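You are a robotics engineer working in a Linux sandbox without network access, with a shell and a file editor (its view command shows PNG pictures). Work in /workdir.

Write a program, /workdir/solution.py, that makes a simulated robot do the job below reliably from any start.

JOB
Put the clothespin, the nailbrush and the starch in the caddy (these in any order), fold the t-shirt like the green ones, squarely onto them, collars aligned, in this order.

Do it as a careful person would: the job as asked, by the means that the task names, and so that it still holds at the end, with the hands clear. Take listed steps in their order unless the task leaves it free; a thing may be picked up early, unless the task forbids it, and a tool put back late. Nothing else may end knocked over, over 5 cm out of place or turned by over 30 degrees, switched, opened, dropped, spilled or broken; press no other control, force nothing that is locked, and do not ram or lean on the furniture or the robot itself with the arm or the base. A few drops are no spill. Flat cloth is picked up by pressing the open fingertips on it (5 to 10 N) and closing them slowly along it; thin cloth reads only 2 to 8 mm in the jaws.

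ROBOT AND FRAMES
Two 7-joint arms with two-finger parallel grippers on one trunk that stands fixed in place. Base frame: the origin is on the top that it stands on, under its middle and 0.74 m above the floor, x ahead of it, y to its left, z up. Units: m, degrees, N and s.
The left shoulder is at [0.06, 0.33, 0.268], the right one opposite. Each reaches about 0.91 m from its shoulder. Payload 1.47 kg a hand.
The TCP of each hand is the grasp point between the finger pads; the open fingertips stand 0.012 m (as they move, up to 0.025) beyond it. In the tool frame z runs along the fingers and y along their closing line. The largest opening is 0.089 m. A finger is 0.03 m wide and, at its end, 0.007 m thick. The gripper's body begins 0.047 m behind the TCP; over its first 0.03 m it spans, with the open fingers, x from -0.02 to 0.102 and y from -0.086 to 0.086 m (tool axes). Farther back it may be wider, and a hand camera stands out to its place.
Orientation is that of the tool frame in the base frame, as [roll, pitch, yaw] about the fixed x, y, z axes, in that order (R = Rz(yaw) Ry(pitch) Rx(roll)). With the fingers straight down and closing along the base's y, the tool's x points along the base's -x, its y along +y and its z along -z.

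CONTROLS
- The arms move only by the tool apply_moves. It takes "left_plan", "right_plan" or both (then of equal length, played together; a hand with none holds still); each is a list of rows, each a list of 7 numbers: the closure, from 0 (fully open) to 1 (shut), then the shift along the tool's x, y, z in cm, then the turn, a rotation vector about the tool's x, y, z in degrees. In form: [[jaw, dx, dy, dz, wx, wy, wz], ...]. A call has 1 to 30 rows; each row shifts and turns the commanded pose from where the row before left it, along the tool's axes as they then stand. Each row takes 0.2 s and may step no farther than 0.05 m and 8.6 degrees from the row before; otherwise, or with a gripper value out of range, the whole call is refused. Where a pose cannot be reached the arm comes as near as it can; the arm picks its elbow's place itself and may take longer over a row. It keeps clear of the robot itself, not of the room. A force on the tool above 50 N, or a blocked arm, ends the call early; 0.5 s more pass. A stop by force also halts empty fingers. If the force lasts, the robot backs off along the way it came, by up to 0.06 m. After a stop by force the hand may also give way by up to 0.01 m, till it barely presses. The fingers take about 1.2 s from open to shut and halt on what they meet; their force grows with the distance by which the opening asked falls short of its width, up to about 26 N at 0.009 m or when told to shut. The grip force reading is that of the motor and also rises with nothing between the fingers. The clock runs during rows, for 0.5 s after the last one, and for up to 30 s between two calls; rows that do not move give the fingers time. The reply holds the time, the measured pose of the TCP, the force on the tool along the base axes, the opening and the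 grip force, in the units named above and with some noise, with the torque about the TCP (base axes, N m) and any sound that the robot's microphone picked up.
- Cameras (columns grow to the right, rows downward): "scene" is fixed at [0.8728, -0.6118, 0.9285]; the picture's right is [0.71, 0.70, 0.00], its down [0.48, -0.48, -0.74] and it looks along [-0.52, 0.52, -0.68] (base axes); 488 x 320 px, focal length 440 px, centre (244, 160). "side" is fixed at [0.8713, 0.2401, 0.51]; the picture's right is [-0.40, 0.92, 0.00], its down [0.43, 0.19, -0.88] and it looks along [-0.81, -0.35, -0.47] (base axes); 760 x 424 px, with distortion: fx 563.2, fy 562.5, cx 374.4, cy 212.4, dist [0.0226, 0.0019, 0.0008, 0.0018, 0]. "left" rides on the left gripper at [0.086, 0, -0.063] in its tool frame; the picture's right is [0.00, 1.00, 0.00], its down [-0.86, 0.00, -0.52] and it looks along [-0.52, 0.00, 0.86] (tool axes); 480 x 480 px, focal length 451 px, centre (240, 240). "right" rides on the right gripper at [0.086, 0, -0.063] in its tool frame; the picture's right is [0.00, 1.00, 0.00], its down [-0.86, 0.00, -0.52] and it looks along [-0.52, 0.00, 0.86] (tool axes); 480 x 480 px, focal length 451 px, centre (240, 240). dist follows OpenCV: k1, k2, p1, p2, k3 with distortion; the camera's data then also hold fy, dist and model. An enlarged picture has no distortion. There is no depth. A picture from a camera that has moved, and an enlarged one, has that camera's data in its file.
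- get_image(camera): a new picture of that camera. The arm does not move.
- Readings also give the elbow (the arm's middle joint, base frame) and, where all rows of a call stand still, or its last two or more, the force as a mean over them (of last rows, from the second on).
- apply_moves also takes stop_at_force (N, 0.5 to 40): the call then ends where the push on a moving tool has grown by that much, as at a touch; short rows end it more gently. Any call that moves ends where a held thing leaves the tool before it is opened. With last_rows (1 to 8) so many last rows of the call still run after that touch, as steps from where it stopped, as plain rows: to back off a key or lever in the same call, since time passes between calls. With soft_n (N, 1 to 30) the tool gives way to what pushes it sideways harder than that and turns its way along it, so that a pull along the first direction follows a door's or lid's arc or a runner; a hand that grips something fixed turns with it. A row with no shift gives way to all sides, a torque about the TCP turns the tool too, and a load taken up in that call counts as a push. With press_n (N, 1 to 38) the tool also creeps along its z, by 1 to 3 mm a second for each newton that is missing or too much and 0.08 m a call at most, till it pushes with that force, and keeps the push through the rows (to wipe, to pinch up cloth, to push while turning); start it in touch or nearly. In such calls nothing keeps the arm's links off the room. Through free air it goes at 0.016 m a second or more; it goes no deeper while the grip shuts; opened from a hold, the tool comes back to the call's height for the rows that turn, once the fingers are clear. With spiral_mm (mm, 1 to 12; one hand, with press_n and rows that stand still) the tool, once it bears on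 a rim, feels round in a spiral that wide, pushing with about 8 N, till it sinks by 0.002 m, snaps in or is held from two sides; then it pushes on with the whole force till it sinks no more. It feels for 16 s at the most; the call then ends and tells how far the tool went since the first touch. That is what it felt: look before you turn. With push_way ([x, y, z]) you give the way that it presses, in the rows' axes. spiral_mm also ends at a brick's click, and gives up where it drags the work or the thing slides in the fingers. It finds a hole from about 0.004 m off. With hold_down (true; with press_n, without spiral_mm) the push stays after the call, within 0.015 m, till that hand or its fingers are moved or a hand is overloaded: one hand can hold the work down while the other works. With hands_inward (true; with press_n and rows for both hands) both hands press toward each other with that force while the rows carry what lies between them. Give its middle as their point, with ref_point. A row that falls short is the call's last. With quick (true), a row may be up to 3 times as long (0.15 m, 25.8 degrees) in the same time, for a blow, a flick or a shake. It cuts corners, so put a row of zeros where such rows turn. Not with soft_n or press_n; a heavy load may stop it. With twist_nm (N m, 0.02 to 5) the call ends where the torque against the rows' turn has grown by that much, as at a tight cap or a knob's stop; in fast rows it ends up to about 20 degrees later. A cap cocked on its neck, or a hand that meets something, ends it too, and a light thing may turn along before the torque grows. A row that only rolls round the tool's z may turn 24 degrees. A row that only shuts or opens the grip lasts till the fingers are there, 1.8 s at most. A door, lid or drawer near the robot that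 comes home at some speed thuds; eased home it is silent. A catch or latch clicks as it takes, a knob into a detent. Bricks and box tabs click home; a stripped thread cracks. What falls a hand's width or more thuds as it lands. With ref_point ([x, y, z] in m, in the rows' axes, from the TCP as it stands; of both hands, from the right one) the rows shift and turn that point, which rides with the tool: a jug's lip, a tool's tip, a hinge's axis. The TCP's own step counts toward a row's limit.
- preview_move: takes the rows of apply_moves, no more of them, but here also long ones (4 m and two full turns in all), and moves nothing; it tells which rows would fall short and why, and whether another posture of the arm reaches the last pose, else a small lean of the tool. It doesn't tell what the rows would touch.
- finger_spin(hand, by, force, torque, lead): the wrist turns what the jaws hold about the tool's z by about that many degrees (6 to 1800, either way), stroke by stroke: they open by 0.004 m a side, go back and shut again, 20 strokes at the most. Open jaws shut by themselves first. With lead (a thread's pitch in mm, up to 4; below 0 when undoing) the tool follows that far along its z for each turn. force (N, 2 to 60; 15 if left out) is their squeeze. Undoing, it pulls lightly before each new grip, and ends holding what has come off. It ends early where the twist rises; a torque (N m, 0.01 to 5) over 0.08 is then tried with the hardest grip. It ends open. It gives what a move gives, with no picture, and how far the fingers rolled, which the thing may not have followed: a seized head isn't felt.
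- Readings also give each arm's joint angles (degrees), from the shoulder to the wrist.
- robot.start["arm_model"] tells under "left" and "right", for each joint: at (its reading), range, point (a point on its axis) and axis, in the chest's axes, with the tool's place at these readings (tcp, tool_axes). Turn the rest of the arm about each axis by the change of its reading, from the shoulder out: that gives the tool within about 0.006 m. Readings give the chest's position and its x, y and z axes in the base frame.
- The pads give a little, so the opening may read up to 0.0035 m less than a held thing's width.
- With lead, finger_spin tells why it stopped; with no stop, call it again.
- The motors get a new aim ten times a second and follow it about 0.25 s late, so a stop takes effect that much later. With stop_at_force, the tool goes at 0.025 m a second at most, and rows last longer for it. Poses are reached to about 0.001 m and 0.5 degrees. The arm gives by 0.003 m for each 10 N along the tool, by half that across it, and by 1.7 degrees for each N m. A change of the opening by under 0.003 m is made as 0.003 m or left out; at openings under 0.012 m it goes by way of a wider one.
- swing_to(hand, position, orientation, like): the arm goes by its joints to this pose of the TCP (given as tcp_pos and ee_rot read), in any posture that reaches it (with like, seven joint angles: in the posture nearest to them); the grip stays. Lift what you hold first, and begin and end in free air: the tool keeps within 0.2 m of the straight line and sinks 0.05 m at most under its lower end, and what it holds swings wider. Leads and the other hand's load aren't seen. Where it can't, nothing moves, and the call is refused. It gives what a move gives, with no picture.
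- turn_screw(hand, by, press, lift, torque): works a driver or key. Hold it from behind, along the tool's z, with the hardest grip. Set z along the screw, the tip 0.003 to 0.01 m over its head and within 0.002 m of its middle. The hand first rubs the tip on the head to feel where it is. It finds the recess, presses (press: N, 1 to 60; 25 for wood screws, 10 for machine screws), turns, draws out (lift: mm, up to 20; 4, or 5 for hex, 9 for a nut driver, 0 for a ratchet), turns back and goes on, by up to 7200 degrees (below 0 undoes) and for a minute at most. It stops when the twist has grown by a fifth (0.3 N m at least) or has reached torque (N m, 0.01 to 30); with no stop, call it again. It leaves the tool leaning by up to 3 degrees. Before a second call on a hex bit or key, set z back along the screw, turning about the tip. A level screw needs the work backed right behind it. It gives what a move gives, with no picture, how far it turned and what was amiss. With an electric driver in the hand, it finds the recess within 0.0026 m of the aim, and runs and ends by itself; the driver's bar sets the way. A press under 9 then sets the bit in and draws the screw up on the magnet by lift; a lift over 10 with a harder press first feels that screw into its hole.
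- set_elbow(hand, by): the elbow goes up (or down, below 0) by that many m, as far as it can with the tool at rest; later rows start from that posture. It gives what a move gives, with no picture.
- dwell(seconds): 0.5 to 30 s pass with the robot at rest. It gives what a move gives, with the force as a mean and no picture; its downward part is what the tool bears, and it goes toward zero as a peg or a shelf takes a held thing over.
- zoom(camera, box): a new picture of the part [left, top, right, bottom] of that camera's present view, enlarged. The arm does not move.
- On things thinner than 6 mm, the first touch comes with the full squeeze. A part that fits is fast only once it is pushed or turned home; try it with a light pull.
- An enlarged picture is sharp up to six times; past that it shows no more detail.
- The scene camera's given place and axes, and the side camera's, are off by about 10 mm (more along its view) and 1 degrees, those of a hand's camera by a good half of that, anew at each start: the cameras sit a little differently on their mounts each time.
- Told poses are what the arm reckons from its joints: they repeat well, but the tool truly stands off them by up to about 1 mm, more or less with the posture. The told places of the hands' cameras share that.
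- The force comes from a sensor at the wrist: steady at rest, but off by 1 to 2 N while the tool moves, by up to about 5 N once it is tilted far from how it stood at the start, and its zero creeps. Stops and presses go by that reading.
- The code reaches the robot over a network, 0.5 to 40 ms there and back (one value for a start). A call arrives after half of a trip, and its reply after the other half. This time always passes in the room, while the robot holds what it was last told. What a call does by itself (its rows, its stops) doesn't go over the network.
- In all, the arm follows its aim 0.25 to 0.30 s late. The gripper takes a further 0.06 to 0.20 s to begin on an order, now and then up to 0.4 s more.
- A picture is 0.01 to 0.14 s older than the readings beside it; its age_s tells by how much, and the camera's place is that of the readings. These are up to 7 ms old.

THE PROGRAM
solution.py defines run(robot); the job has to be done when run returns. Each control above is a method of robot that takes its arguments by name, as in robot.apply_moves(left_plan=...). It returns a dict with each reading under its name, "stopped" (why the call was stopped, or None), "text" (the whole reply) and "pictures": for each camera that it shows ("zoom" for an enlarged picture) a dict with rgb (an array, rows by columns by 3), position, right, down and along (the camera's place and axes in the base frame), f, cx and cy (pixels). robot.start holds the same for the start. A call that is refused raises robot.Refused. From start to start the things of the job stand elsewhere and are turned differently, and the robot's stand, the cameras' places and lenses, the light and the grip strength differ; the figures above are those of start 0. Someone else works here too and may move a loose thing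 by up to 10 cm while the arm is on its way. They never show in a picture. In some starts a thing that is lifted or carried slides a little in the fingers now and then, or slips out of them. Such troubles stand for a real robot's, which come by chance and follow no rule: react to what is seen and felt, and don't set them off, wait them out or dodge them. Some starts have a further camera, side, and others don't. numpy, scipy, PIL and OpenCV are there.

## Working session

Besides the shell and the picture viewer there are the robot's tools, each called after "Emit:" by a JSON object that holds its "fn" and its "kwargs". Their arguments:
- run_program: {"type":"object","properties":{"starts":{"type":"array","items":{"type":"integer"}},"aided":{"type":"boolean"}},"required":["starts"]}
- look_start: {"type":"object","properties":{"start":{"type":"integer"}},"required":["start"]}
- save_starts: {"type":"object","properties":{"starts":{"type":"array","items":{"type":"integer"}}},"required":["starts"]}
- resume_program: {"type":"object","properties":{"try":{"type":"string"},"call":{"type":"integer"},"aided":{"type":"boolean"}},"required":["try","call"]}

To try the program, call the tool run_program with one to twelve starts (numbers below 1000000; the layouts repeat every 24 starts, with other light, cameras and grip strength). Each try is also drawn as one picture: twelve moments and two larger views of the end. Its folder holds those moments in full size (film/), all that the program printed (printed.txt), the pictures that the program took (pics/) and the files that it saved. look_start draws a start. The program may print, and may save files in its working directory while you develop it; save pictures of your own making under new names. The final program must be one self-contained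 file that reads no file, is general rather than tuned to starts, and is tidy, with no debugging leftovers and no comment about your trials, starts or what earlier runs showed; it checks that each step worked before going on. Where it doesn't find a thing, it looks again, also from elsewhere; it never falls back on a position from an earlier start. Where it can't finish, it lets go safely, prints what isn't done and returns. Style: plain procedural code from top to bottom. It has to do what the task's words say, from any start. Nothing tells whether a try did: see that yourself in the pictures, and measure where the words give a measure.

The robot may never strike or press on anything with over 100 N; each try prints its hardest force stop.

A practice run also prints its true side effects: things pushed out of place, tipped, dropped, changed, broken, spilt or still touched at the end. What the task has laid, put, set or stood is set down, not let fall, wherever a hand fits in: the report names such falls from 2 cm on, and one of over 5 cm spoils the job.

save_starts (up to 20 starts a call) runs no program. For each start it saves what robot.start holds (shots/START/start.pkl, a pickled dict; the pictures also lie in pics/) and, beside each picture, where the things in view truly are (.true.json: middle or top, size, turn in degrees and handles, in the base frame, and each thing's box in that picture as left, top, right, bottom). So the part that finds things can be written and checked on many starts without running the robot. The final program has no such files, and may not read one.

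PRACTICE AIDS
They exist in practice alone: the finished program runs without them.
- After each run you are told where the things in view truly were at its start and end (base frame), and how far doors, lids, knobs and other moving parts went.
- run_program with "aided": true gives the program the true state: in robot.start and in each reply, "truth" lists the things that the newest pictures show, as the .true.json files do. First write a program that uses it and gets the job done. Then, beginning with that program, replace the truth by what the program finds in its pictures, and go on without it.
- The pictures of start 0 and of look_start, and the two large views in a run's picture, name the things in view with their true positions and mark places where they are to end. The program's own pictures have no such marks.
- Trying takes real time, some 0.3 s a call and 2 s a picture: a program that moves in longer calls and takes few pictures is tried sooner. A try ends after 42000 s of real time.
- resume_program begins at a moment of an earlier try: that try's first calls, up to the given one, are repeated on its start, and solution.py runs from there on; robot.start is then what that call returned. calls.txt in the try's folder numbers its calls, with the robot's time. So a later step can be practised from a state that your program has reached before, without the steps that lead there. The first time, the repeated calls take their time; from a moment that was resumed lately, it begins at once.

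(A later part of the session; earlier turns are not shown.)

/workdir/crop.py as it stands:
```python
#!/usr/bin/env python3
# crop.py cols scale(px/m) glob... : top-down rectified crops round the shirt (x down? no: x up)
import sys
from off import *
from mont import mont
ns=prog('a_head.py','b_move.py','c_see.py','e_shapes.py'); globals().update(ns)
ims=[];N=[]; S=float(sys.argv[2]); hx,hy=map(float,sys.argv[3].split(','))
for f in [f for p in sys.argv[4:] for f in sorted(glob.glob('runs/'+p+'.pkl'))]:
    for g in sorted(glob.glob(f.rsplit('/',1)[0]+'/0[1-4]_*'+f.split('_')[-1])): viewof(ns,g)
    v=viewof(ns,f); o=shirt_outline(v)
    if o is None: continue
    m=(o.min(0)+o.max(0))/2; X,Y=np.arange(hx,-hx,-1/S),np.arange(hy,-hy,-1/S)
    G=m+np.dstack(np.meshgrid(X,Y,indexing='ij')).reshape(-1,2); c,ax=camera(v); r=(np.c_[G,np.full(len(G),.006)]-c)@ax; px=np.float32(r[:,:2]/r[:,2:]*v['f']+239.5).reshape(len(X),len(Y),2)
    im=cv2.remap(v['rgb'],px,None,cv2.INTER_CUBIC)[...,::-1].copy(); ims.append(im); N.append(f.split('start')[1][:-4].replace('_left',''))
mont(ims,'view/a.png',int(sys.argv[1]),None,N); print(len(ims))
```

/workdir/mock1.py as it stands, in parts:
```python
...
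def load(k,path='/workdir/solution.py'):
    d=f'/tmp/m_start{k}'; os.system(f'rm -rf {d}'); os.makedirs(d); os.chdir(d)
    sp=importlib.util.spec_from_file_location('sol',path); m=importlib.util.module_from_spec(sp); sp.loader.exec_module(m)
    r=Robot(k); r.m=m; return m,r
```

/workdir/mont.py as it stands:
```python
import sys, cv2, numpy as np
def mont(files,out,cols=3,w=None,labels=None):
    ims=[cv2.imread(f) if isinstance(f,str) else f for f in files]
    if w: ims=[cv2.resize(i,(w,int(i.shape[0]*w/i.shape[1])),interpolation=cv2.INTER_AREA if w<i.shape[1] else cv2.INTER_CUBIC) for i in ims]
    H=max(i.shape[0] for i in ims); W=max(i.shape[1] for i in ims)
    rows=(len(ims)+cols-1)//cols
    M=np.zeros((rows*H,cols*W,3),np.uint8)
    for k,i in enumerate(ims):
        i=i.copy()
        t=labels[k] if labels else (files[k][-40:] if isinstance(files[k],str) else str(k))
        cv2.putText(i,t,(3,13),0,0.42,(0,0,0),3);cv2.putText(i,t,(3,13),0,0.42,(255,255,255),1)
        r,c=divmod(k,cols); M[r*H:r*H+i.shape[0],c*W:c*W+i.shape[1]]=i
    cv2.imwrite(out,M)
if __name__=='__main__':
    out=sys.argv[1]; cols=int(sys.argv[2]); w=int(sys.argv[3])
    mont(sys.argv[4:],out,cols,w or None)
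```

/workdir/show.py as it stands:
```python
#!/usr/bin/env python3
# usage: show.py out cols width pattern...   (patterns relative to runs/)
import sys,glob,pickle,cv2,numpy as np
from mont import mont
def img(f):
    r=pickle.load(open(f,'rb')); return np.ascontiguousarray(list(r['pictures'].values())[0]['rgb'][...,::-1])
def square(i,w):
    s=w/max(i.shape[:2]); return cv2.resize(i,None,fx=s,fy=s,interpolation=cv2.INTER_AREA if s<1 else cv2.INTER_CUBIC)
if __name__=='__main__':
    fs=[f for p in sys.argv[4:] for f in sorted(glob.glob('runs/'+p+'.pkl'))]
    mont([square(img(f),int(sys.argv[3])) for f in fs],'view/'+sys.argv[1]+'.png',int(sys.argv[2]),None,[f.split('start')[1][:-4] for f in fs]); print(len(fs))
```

View /workdir/view/a.png

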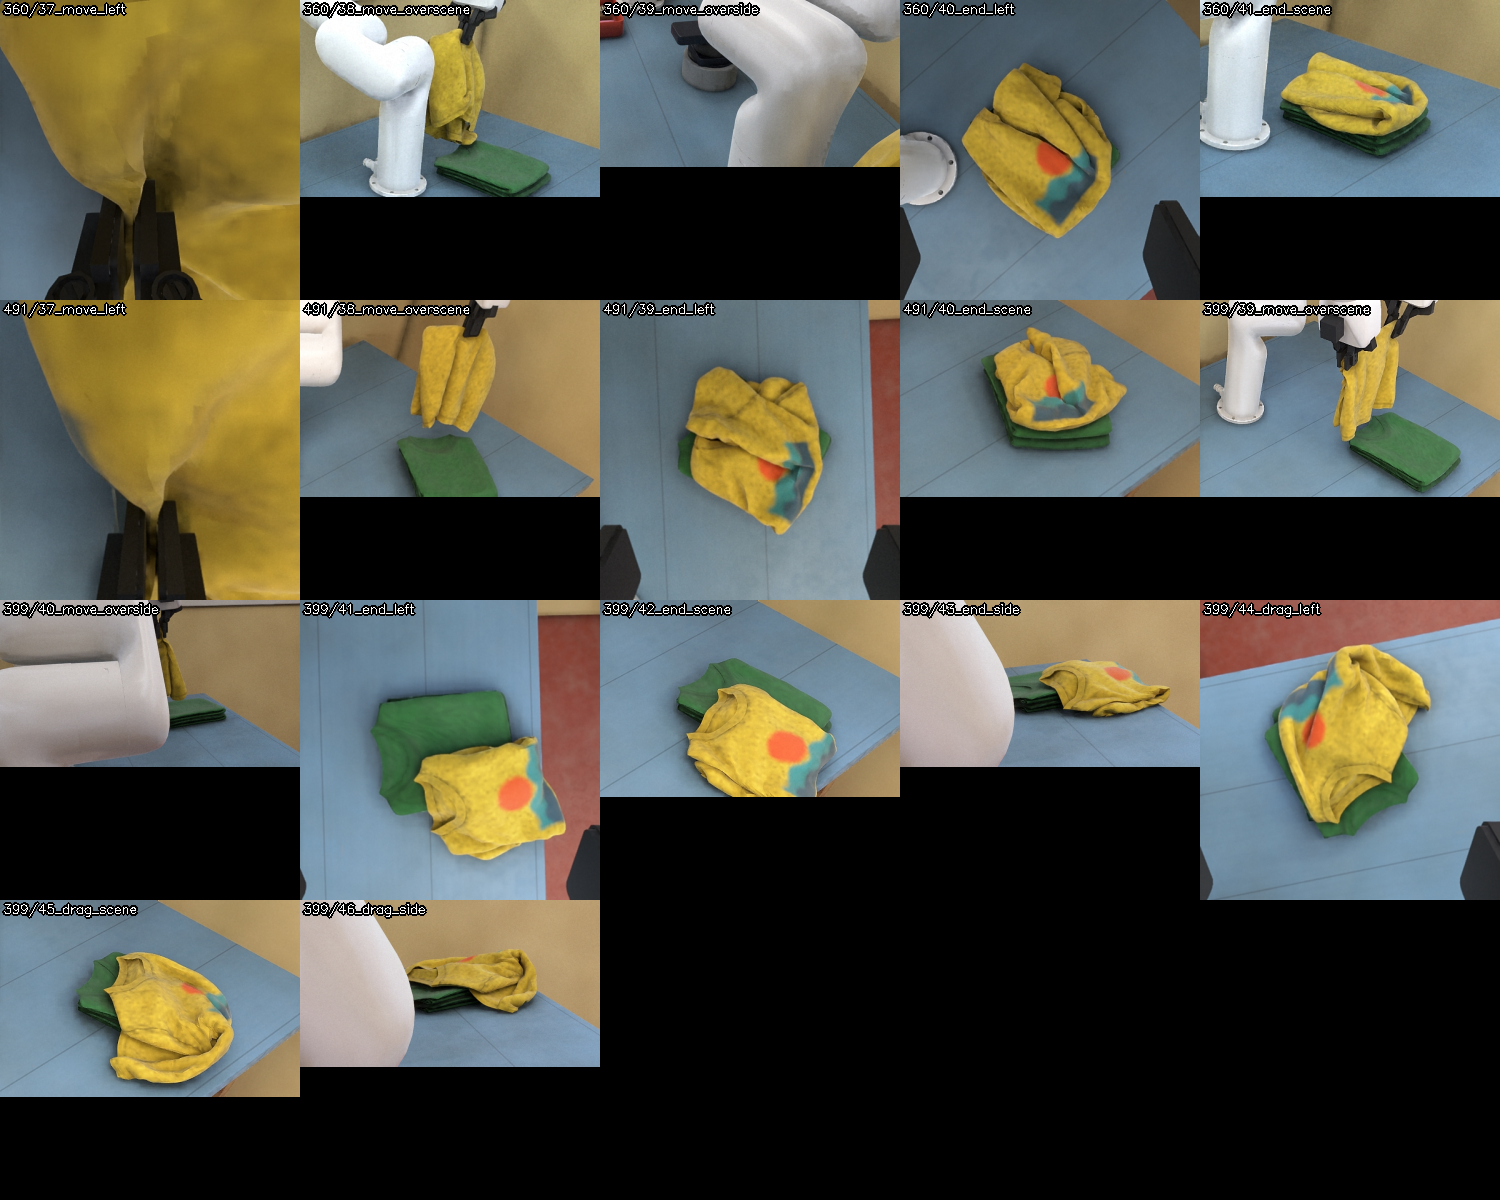

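```bash
cd /workdir; for d in runs/009*; do echo $d $(grep "\[ends0\] rows 3" $d/log.txt | head -2 | tail -1| cut -c10-120); done; tail -n 3 runs/009*{425,549}/log.txt | cut -c1-200; ./show.py a 6 260 '009*/*_ends0_left' '009*/*_ends[12]_left'
```

```text
runs/009_start308 rows 3 t 103.0 real 129 r [0.453, 0.065, 0.003] [307, 0, 0] F[0.3, -0.4, 5.7] o0.0037 g21.2 e0.21
runs/009_start314 rows 3 t 108.0 real 334 r [0.417, 0.175, 0.003] [163, 0, 0] F[-0.3, -1.9, 6.3] o0.0043 g8.5 e0.21
runs/009_start348 rows 3 t 100.8 real 139 r [0.331, -0.015, 0.002] [149, 0, 0] F[-0.4, -0.2, 5.3] o0.0035 g27.7 e0.16
runs/009_start360 rows 3 t 105.2 real 335 r [0.317, 0.034, 0.003] [308, 0, 0] F[0.6, -0.2, 5.3] o0.0041 g10.1 e0.13
runs/009_start399 rows 3 t 101.7 real 88 r [0.383, 0.104, 0.003] [145, 0, 0] F[-0.5, -1.2, 5.9] o0.0027 g24.1 e0.24
runs/009_start425 rows 3 t 115.7 real 92 r [0.362, 0.164, 0.003] [309, 0, 1] F[0.1, -1.1, 5.9] o0.0035 g28.2 e0.20
runs/009_start441 rows 3 t 106.9 real 16 r [0.34, -0.139, 0.011] [293, 0, 0] F[-0.2, 0.1, -0.1] o0.034 g0.1 e0.10
runs/009_start478 rows 3 t 99.1 real 71 r [0.353, 0.115, 0.003] [153, 0, 0] F[-0.2, -0.3, 5.6] o0.0036 g27.8 e0.21
runs/009_start491 rows 3 t 104.8 real 95 r [0.365, 0.187, 0.002] [320, 0, 0] F[-0.6, -0.8, 5.5] o0.0036 g28.0 e0.19
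runs/009_start508 rows 3 t 105.3 real 345 r [0.358, 0.161, 0.002] [161, 0, 0] F[-0.2, -0.2, 6.6] o0.0048 g4.4 e0.22
runs/009_start549 rows 3 t 104.0 real 78 r [0.431, 0.061, 0.004] [145, 0, 0] F[-1.1, -1.4, 5.9] o0.0024 g28.2 e0.20
runs/009_start575 rows 3 t 96.0 real 99 r [0.347, 0.052, 0.003] [305, 0, 0] F[-1.1, -1.1, 8.0] o0.0036 g27.7 e0.17
==> runs/009_start425/log.txt <==
  [ends0] rows 2 t 121.6 real 77 r [0.347, -0.105, 0.241] [271, -1, 23] F[0.3, 0.2, -0.2] o0.0032 g27.9 e-0.02 
  [ends0] rows 3 t 123.6 real 150 l [0.405, 0.076, 0.118] [77, 0, 0] F[0.0, -0.5, 0.2] o0.0336 g0.1 e0.10 
  [ends0] rows 3 t 124.9 real 91 l [0.405, 0.076, 0.008] [77, 0, 0] F[0.0, -0.3, 1.2] o0.0336 g0.0 e0.16 

==> runs/009_start549/log.txt <==
  [ends1] rows 3 t 141.9 real 32 r [0.184, -0.147, 0.01] [202, 0, 0] F[0.0, -0.6, 0.0] o0.034 g0.2 e-0.03 
  [ends1] rows 3 t 144.7 real 171 r [0.186, -0.146, 0.002] [202, 0, 1] F[-1.0, -0.5, 5.8] o0.0044 g27.6 e-0.02 
  [ends1] rows 8 t 147.0 real 162 r [0.406, 0.135, 0.535] [270, 18, 23] F[0.0, 0.1, -0.2] o0.004 g27.6 e0.11 
19
```

View /workdir/view/a.png

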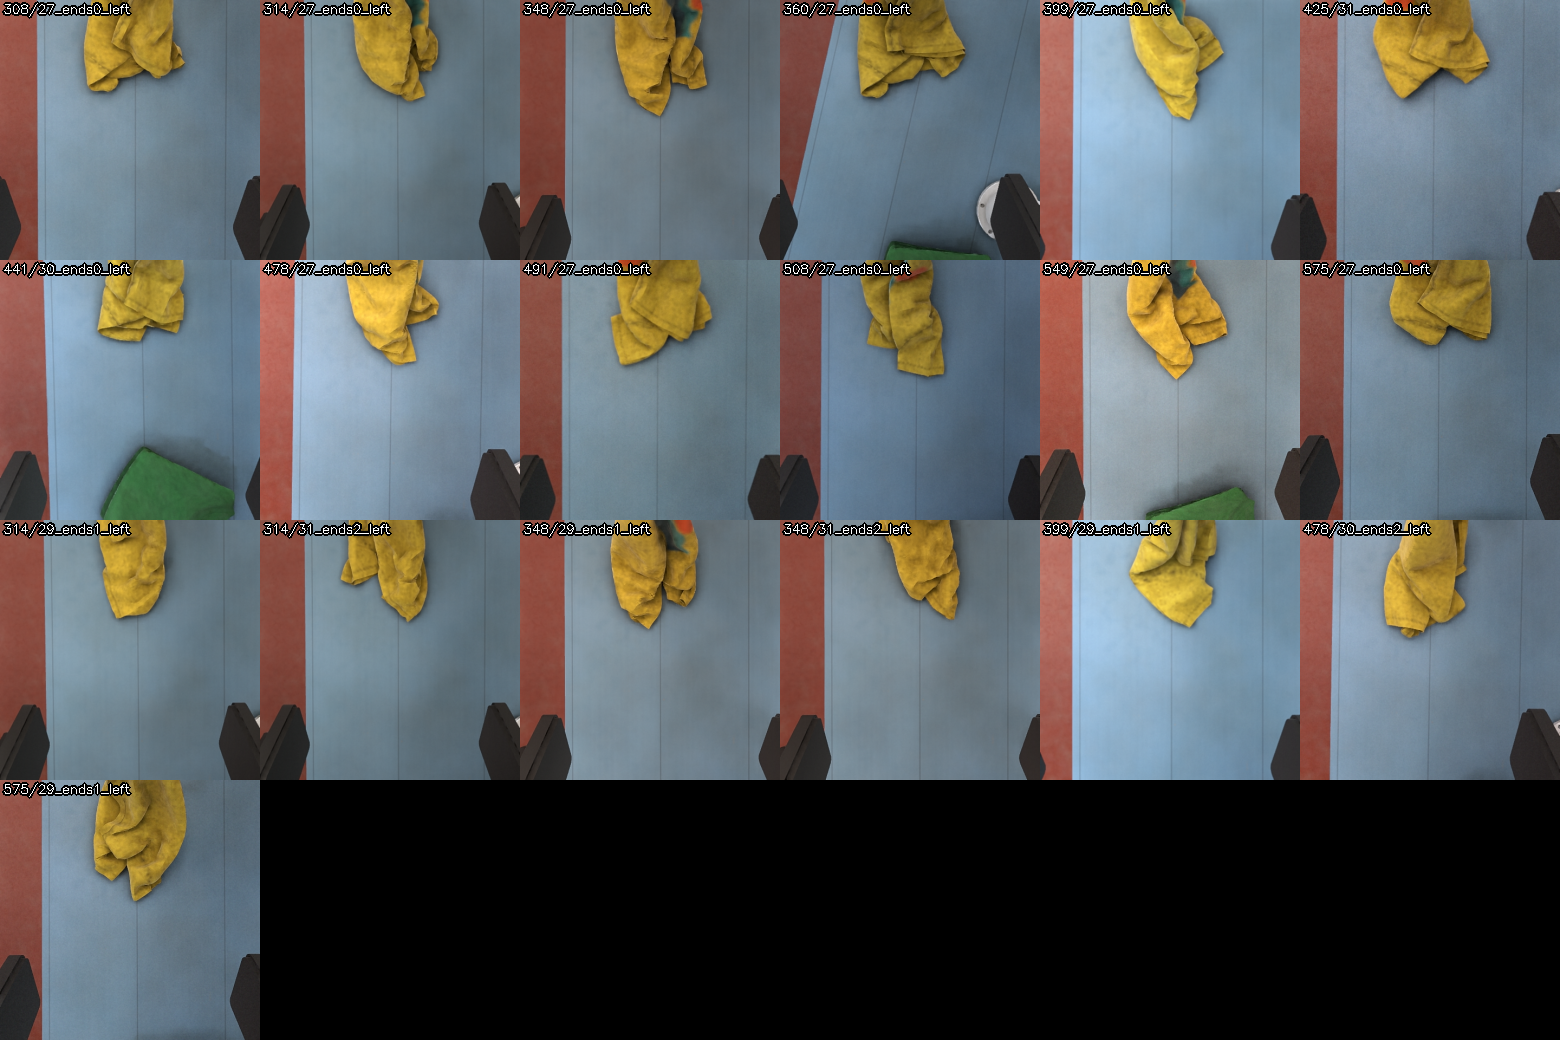

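```bash
cd /workdir && grep -hE "^(joints|raised)" runs/009*{308,441}/log.txt | cut -c1-110; python3 - <<'EOF'
import pickle,glob
for s in (308,441,491):
  for f in sorted(glob.glob(f'runs/009_start{s}/3*_left.pkl')):
    r=pickle.load(open(f,'rb'))['state']; print(f[14:],r['left_joint angles'],r['right_joint angles'])
M=pickle.load(open('shots/0/start.pkl','rb'))['arm_model']; print(M['left']['range'])
EOF
grep -E "\[side[12]\]" runs/009*308/log.txt | cut -c1-175; grep -n "apply_moves\|set_elbow" runs/009_start308/calls.txt | tail -3 | cut -c1-300
```

```text
joints left [19.1, -26.6, -33.6, 135.2, -15.5, 68.0, -65.9] [-0.0169, 0.3869, 0.55]
raised left [10.0, -24.5, -25.9, 135.4, -11.3, 67.2, -69.5] [-0.0129, 0.366, 0.554] 18.1 time_s: 18.1 left_tcp
joints right [70.1, -68.7, -58.7, 130.1, -53.7, 97.8, -31.1] [0.0121, -0.593, 0.3999]
raised right [7.7, -24.1, -23.9, 135.6, -10.5, 66.7, -70.3] [-0.0119, -0.3611, 0.5548] 93.9 time_s: 93.9 left_
joints left [71.9, -18.9, -35.5, 84.9, 13.5, 91.6, -51.3] [0.072, 0.3908, 0.5592]
raised left [44.8, -14.8, -17.5, 84.4, 22.7, 94.1, -57.9] [0.0519, 0.36, 0.5641] 147.2 time_s: 147.2 left_tcp_
joints right [58.6, -52.8, -58.0, 132.1, -43.1, 84.9, -40.8] [-0.015, -0.5381, 0.4672]
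raised right [13.8, -25.1, -28.7, 135.2, -13.1, 67.8, -67.8] [-0.0141, -0.374, 0.5531] 148.7 time_s: 148.7 lef
joints right [-110.6, 68.4, 121.4, 130.4, -53.1, 97.0, -31.7] [0.0089, -0.591, 0.4011]
raised right [-158.6, 27.1, 144.7, 134.9, -16.5, 68.5, -64.9] [-0.0179, -0.393, 0.548] 167.6 time_s: 167.6 lef
joints left [-19.6, 42.8, 117.6, 69.1, 140.3, -94.5, -175.0] [0.2462, 0.347, 0.499]
raised left [-19.6, 42.8, 117.6, 69.1, 140.3, -94.5, -175.0] [0.2462, 0.347, 0.499] 185.4 time_s: 185.4 left_t
joints right [-130.4, 42.9, 125.1, 133.0, -34.8, 77.8, -48.2] [-0.0222, -0.493, 0.5029]
raised right [-157.9, 27.1, 144.1, 134.7, -16.8, 68.9, -64.5] [-0.0171, -0.394, 0.5481] 186.6 time_s: 186.6 le
joints left [-24.9, 32.6, 106.2, 66.7, 154.3, -94.9, -175.4] [0.213, 0.346, 0.523]
raised left [-25.0, 32.6, 106.3, 66.8, 154.2, -94.8, -175.2] [0.213, 0.346, 0.523] 201.5 time_s: 201.5 left_tc
joints right [-104.6, 75.5, 122.7, 129.0, -57.4, 104.8, -27.2] [0.033, -0.6089, 0.3691]
raised right [-163.2, 25.9, 148.7, 135.0, -14.3, 68.2, -66.5] [-0.0158, -0.381, 0.551] 203.3 time_s: 203.3 lef
joints left [-24.3, 35.4, 109.6, 68.1, 150.4, -94.8, -175.1] [0.222, 0.3491, 0.517]
raised left [-24.3, 35.5, 109.6, 68.1, 150.3, -94.8, -175.0] [0.222, 0.3491, 0.517] 217.2 time_s: 217.2 left_t
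joints right [-108.4, 72.4, 122.0, 130.4, -55.5, 100.6, -29.4] [0.0169, -0.601, 0.3832]
raised right [-162.0, 26.6, 147.2, 135.5, -15.1, 68.0, -66.2] [-0.018, -0.3848, 0.5501] 218.9 time_s: 218.9 le
joints left [-24.5, 35.5, 110.0, 68.2, 150.1, -94.7, -175.5] [0.222, 0.3491, 0.517]
raised left [-24.5, 35.5, 109.9, 68.2, 150.1, -94.7, -175.5] [0.222, 0.3491, 0.517] 221.3 time_s: 221.3 left_t
joints right [-159.9, 27.1, 145.6, 135.2, -16.0, 68.4, -65.2] [-0.019, -0.39, 0.549]
raised right [-170.7, 24.4, 154.7, 135.4, -11.0, 67.2, -69.7] [-0.0129, -0.365, 0.5541] 222.3 time_s: 222.3 le
joints right [47.6, -42.2, -53.8, 133.6, -33.9, 76.9, -49.1] [-0.0261, -0.4871, 0.506]
raised right [16.5, -26.1, -31.3, 135.4, -14.5, 67.7, -66.5] [-0.0171, -0.3809, 0.5509] 102.4 time_s: 102.4 le
joints right [23.4, -27.9, -36.7, 135.1, -17.7, 68.9, -63.6] [-0.0189, -0.399, 0.5469]
raised right [15.2, -25.5, -30.0, 135.1, -13.6, 68.0, -67.2] [-0.0151, -0.3779, 0.552] 144.2 time_s: 144.2 lef
joints left [106.1, -35.2, -42.5, 89.5, -9.2, 89.4, -29.7] [0.132, 0.4519, 0.5299]
raised left [72.6, -23.5, -28.7, 90.0, 10.9, 89.2, -45.1] [0.0619, 0.4088, 0.555] 166.8 time_s: 166.8 left_tcp
joints right [26.2, -29.6, -39.3, 135.2, -19.5, 69.4, -62.4] [-0.023, -0.4079, 0.543]
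raised right [-0.1, -23.3, -17.1, 135.8, -7.3, 66.4, -73.2] [-0.01, -0.3451, 0.557] 168.0 time_s: 168.0 left_t
joints right [-71.4, 68.4, 113.3, 119.7, 122.5, -94.8, -175.3] [0.1899, -0.5659, 0.3949]
raised right [-71.4, 68.4, 113.3, 119.7, 122.5, -94.8, -175.3] [0.19, -0.565, 0.3951] 192.4 time_s: 192.4 left
joints left [-68.8, 38.4, 137.1, 89.9, -13.7, 89.5, -25.9] [0.148, 0.4591, 0.5221]
raised left [-115.7, 22.1, 156.5, 90.0, 14.5, 89.5, -47.6] [0.0501, 0.3982, 0.558] 216.8 time_s: 216.8 left_tc
joints right [-68.7, 64.9, 108.1, 120.0, 118.8, -94.8, -175.6] [0.1999, -0.553, 0.4072]
raised right [-68.7, 64.9, 108.1, 120.0, 118.8, -94.7, -175.5] [0.1999, -0.553, 0.4072] 217.7 time_s: 217.7 le
joints left [-39.2, 57.0, 141.2, 87.1, -41.1, 102.4, -6.4] [0.2541, 0.446, 0.4619]
raised left [-108.6, 23.1, 152.0, 90.0, 11.7, 89.2, -45.6] [0.06, 0.407, 0.556] 240.0 time_s: 240.0 left_tcp_p
joints right [-76.8, 65.1, 112.9, 121.6, 123.0, -94.7, -175.4] [0.1662, -0.569, 0.4101]
raised right [-76.8, 65.1, 112.9, 121.6, 122.9, -94.7, -175.4] [0.1662, -0.569, 0.4101] 240.9 time_s: 240.9 le
joints left [-26.0, 65.0, 148.0, 85.5, -54.0, 112.2, 1.1] [0.2941, 0.4129, 0.4319]
raised left [-109.5, 22.9, 152.4, 90.0, 12.1, 89.3, -45.8] [0.059, 0.405, 0.5561] 264.9 time_s: 264.9 left_tcp
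joints right [-7.2, 73.8, 121.4, 138.1, 130.5, -94.7, 4.3] [0.337, -0.32, 0.3758]
raised right [-65.7, 13.3, 133.5, 130.2, 174.2, -63.9, -62.3] [0.108, -0.344, 0.5621] 266.9 time_s: 266.9 left
joints left [-109.3, 23.4, 152.5, 90.5, 12.0, 88.6, -45.7] [0.0591, 0.407, 0.555]
raised left [-132.4, 19.8, 166.7, 89.7, 21.2, 91.4, -52.9] [0.0339, 0.376, 0.561] 271.1 time_s: 271.1 left_tcp
joints right [-76.1, 62.7, 112.1, 119.7, 124.8, -94.7, -175.4] [0.1681, -0.5622, 0.42]
raised right [-76.1, 62.7, 112.1, 119.7, 124.8, -94.7, -175.4] [0.1681, -0.5622, 0.42] 272.0 time_s: 272.0 lef
308/31_o2_left.pkl [45.0, -15.0, -17.8, 84.6, 23.0, 94.0, -58.0] [13.8, -25.1, -28.7, 135.2, -13.1, 67.8, -67.8]
308/32_side1_left.pkl [41.5, -13.9, -15.2, 83.6, 23.9, 94.8, -58.5] [-158.6, 27.1, 144.7, 134.9, -16.5, 68.5, -64.9]
308/33_side2_left.pkl [-19.5, 42.8, 117.6, 69.0, 140.3, -94.5, -175.0] [-157.9, 27.1, 144.1, 134.7, -16.8, 68.9, -64.5]
308/34_cross_left.pkl [-24.9, 32.6, 106.2, 66.8, 154.2, -94.9, -175.2] [-163.2, 25.9, 148.7, 135.0, -14.3, 68.2, -66.5]
308/35_cross_left.pkl [-24.2, 35.5, 109.5, 68.1, 150.3, -94.8, -175.0] [-162.0, 26.6, 147.2, 135.5, -15.1, 68.0, -66.2]
308/36_cross_left.pkl [-24.4, 35.5, 109.9, 68.2, 150.1, -94.7, -175.5] [-170.7, 24.4, 154.7, 135.4, -11.0, 67.2, -69.7]
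308/39_move_left.pkl [29.7, 30.7, 54.0, 128.8, 139.3, -39.2, 24.3] [-168.8, 24.8, 153.0, 135.5, -11.8, 67.2, -68.9]
441/30_ends0_left.pkl [31.5, -33.2, -14.2, 125.0, 22.0, 78.2, -74.7] [38.4, -33.2, -13.0, 142.4, 6.2, 65.2, -64.2]
441/31_o1_left.pkl [45.4, -19.7, -11.9, 89.5, 21.7, 91.9, -53.3] [15.2, -25.5, -30.0, 135.1, -13.6, 68.0, -67.2]
441/34_o2_left.pkl [72.8, -23.4, -28.8, 89.8, 10.9, 89.4, -45.1] [-0.1, -23.3, -17.1, 135.8, -7.3, 66.4, -73.2]
441/35_side1_left.pkl [57.2, -20.9, -19.3, 89.9, 17.5, 90.3, -50.0] [-71.4, 68.4, 113.3, 119.7, 122.5, -94.8, -175.3]
441/36_side2_left.pkl [-115.5, 22.0, 156.4, 89.8, 14.5, 89.6, -47.6] [-68.7, 64.9, 108.1, 120.0, 118.8, -94.7, -175.5]
441/37_cross_left.pkl [-108.5, 23.2, 152.0, 89.9, 11.6, 89.2, -45.5] [-76.8, 65.1, 112.9, 121.6, 122.9, -94.7, -175.4]
441/38_cross_left.pkl [-109.3, 22.9, 152.3, 89.8, 12.0, 89.4, -45.7] [-65.7, 13.3, 133.5, 130.2, 174.2, -63.9, -62.3]
441/39_cross_left.pkl [-132.3, 19.8, 166.6, 89.7, 21.2, 91.4, -52.8] [-76.1, 62.7, 112.1, 119.7, 124.8, -94.7, -175.4]
491/31_o2_left.pkl [27.5, -22.2, -1.8, 91.6, 27.0, 95.2, -57.8] [8.0, -24.1, -23.9, 135.4, -10.7, 67.3, -69.4]
491/32_side1_left.pkl [24.4, -22.0, 0.3, 91.3, 28.0, 95.8, -58.4] [-159.2, 26.6, 145.1, 135.0, -16.0, 68.3, -65.0]
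491/33_side2_left.pkl [-143.6, 22.1, 172.8, 91.3, 23.9, 94.1, -55.0] [-169.3, 24.4, 153.7, 135.1, -11.4, 67.5, -68.9]
491/34_cross_left.pkl [-138.8, 23.3, 170.0, 92.5, 22.1, 92.8, -54.0] [-163.3, 26.0, 148.6, 135.3, -14.5, 67.9, -66.4]
491/37_move_left.pkl [-96.9, -14.0, 149.9, 140.0, 14.7, 28.3, 132.8] [-161.4, 26.5, 146.9, 135.2, -15.4, 68.1, -65.8]
491/39_end_left.pkl [-127.1, 60.0, 143.0, 122.9, -65.5, 115.0, 96.4] [-161.3, 26.5, 146.8, 135.2, -15.4, 68.1, -65.7]
[[-175.0, 175.0], [-116.0, 118.0], [-175.0, 175.0], [-3.0, 181.0], [-175.0, 175.0], [-95.0, 178.0], [-175.0, 175.0]]
  [side1] rows 7 t 150.7 real 24 l [0.484, 0.189, 0.117] [181, 0, 0] F[0.3, 0.4, 0.5] o0.034 g0.1 e0.12 
  [side1] rows 8 t 153.7 real 12 r [0.205, 0.157, 0.119] [181, 0, 0] F[0.4, -0.1, -0.4] o0.034 g0.0 e0.14 
  [side1] rows 3 t 154.9 real 19 l [0.484, 0.187, 0.006] [181, 0, 0] F[-0.7, -0.1, 0.2] o0.034 g0.1 e0.18 r [0.201, 0.156, 0.006] [181, 0, 0] F[0.8, -0.2, 0.1] o0.034 g0.3 e0.
  [side1] rows 3 t 156.6 real 117 r [0.201, 0.158, 0.004] [181, 0, 0] F[0.5, -0.4, 5.1] o0.0024 g20.7 e0.17 l [0.485, 0.187, 0.004] [181, 0, 0] F[-0.7, 0.5, 5.0] o0.0037 g21.4
  [side1] rows 7 t 159.4 real 178 l [0.485, 0.053, 0.013] [181, 0, 25] F[-0.5, 0.5, 0.9] o0.0037 g21.1 e0.21 r [0.202, 0.074, 0.013] [181, 0, 25] F[0.8, 0.5, -0.7] o0.0024 g21
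  [side1] rows 4 t 161.5 real 55 l [0.485, 0.04, 0.122] [181, 0, 25] F[-0.6, 0.7, 0.1] o0.0255 g0.0 e0.19 r [0.201, 0.061, 0.121] [181, 0, 25] F[1.2, 0.3, -0.4] o0.0265 g0.1 e
  [side1] rows 8 t 163.8 real 5 l [0.387, 0.058, 0.541] [90, 0, -31] F[0.0, -0.1, 0.4] o0.0884 g0.1 e0.05 
  [side1] rows 8 t 166.0 real 6 r [0.401, -0.45, 0.221] [240, 0, 0] F[0.6, -0.2, -0.2] o0.0887 g0.1 e0.01 
  [side2] rows 8 t 170.8 real 15 l [0.201, -0.123, 0.117] [181, 0, 0] F[-0.1, 0.5, -0.2] o0.0337 g0.1 e0.11 
  [side2] rows 4 t 172.3 real 5 r [0.495, -0.162, 0.116] [182, 0, 0] F[0.1, 0.3, -0.7] o0.034 g0.1 e0.13 
  [side2] rows 3 t 173.4 real 10 l [0.201, -0.123, 0.007] [182, 0, 0] F[-0.1, 0.0, 0.1] o0.0337 g0.2 e0.16 r [0.497, -0.165, 0.007] [181, 0, 0] F[0.6, 0.0, 0.3] o0.034 g0.0 e0
  [side2] rows 3 t 175.4 real 66 l [0.201, -0.123, 0.002] [182, 0, 0] F[0.0, 1.8, 6.6] o0.0031 g21.3 e0.16 r [0.498, -0.162, 0.003] [181, 0, 1] F[0.0, 0.9, 6.7] o0.0037 g21.3 
  [side2] rows 7 t 177.6 real 87 l [0.2, -0.042, 0.013] [182, 0, -25] F[-0.5, 0.0, 0.7] o0.0031 g21.1 e0.22 r [0.492, 0.009, 0.011] [181, 0, -26] F[0.4, -0.4, -0.4] o0.0031 g2
  [side2] rows 4 t 179.4 real 61 l [0.198, -0.03, 0.123] [182, 0, -25] F[-0.1, -0.2, -0.3] o0.0265 g0.0 e0.26 r [0.492, 0.021, 0.121] [181, 1, -25] F[0.3, -0.6, -0.6] o0.0265 
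  [side2] rows 6 t 182.0 real 7 r [0.401, -0.45, 0.22] [240, 0, 0] F[0.6, 0.0, -0.4] o0.0887 g0.0 e-0.02 
  [side2] rows 6 t 184.5 real 6 l [0.35, 0.043, 0.462] [107, 0, -30] F[-0.2, -0.4, 0.3] o0.0884 g0.1 e0.25  left hand out of reach, approached as far as the arm can: row 5 (ro
181:181 253.7 s apply_moves
182:182 255.5 s apply_moves
183:183 257.4 s apply_moves
```

```bash
cd /workdir && ls && wc -l src/*.py && cat b.sh sub.py
```

```text
b.sh
build.sh
cal.py
crop.py
kin.py
layouts.pkl
layouts.py
lib0.py
lib1.py
lib2.py
m8.py
mock0.py
mock1.py
mont.py
off.py
pics
places.pkl
rect.py
runs
shots
show.py
solution.py
src
start0
sub.py
tab.py
them.py
titems.py
tplace.py
view
   74 src/a_head.py
  166 src/b_move.py
  166 src/c_see.py
  192 src/d_items.py
   27 src/dev.py
  176 src/e_shapes.py
  209 src/f_cloth.py
    1 src/q0.py
    1 src/q1.py
  190 src/x007.py
   89 src/x008.py
 1291 total
#!/bin/bash
cd /workdir; ./build.sh solution.py a_head.py b_move.py c_see.py e_shapes.py d_items.py f_cloth.py dev.py "$@"; python3 -c "import ast;ast.parse(open('/workdir/solution.py').read())"
def sub(f,a,b,n=1):
    f='/workdir/'+f; s=open(f).read(); assert a in s,(f,a); open(f,'w').write(s.replace(a,b) if n==0 else s.replace(a,b,n))
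def between(f,a,b,new):
    f='/workdir/'+f; s=open(f).read(); i=s.index(a); j=s.index(b,i+1) if b else len(s); open(f,'w').write(s[:i]+new+s[j:])
```

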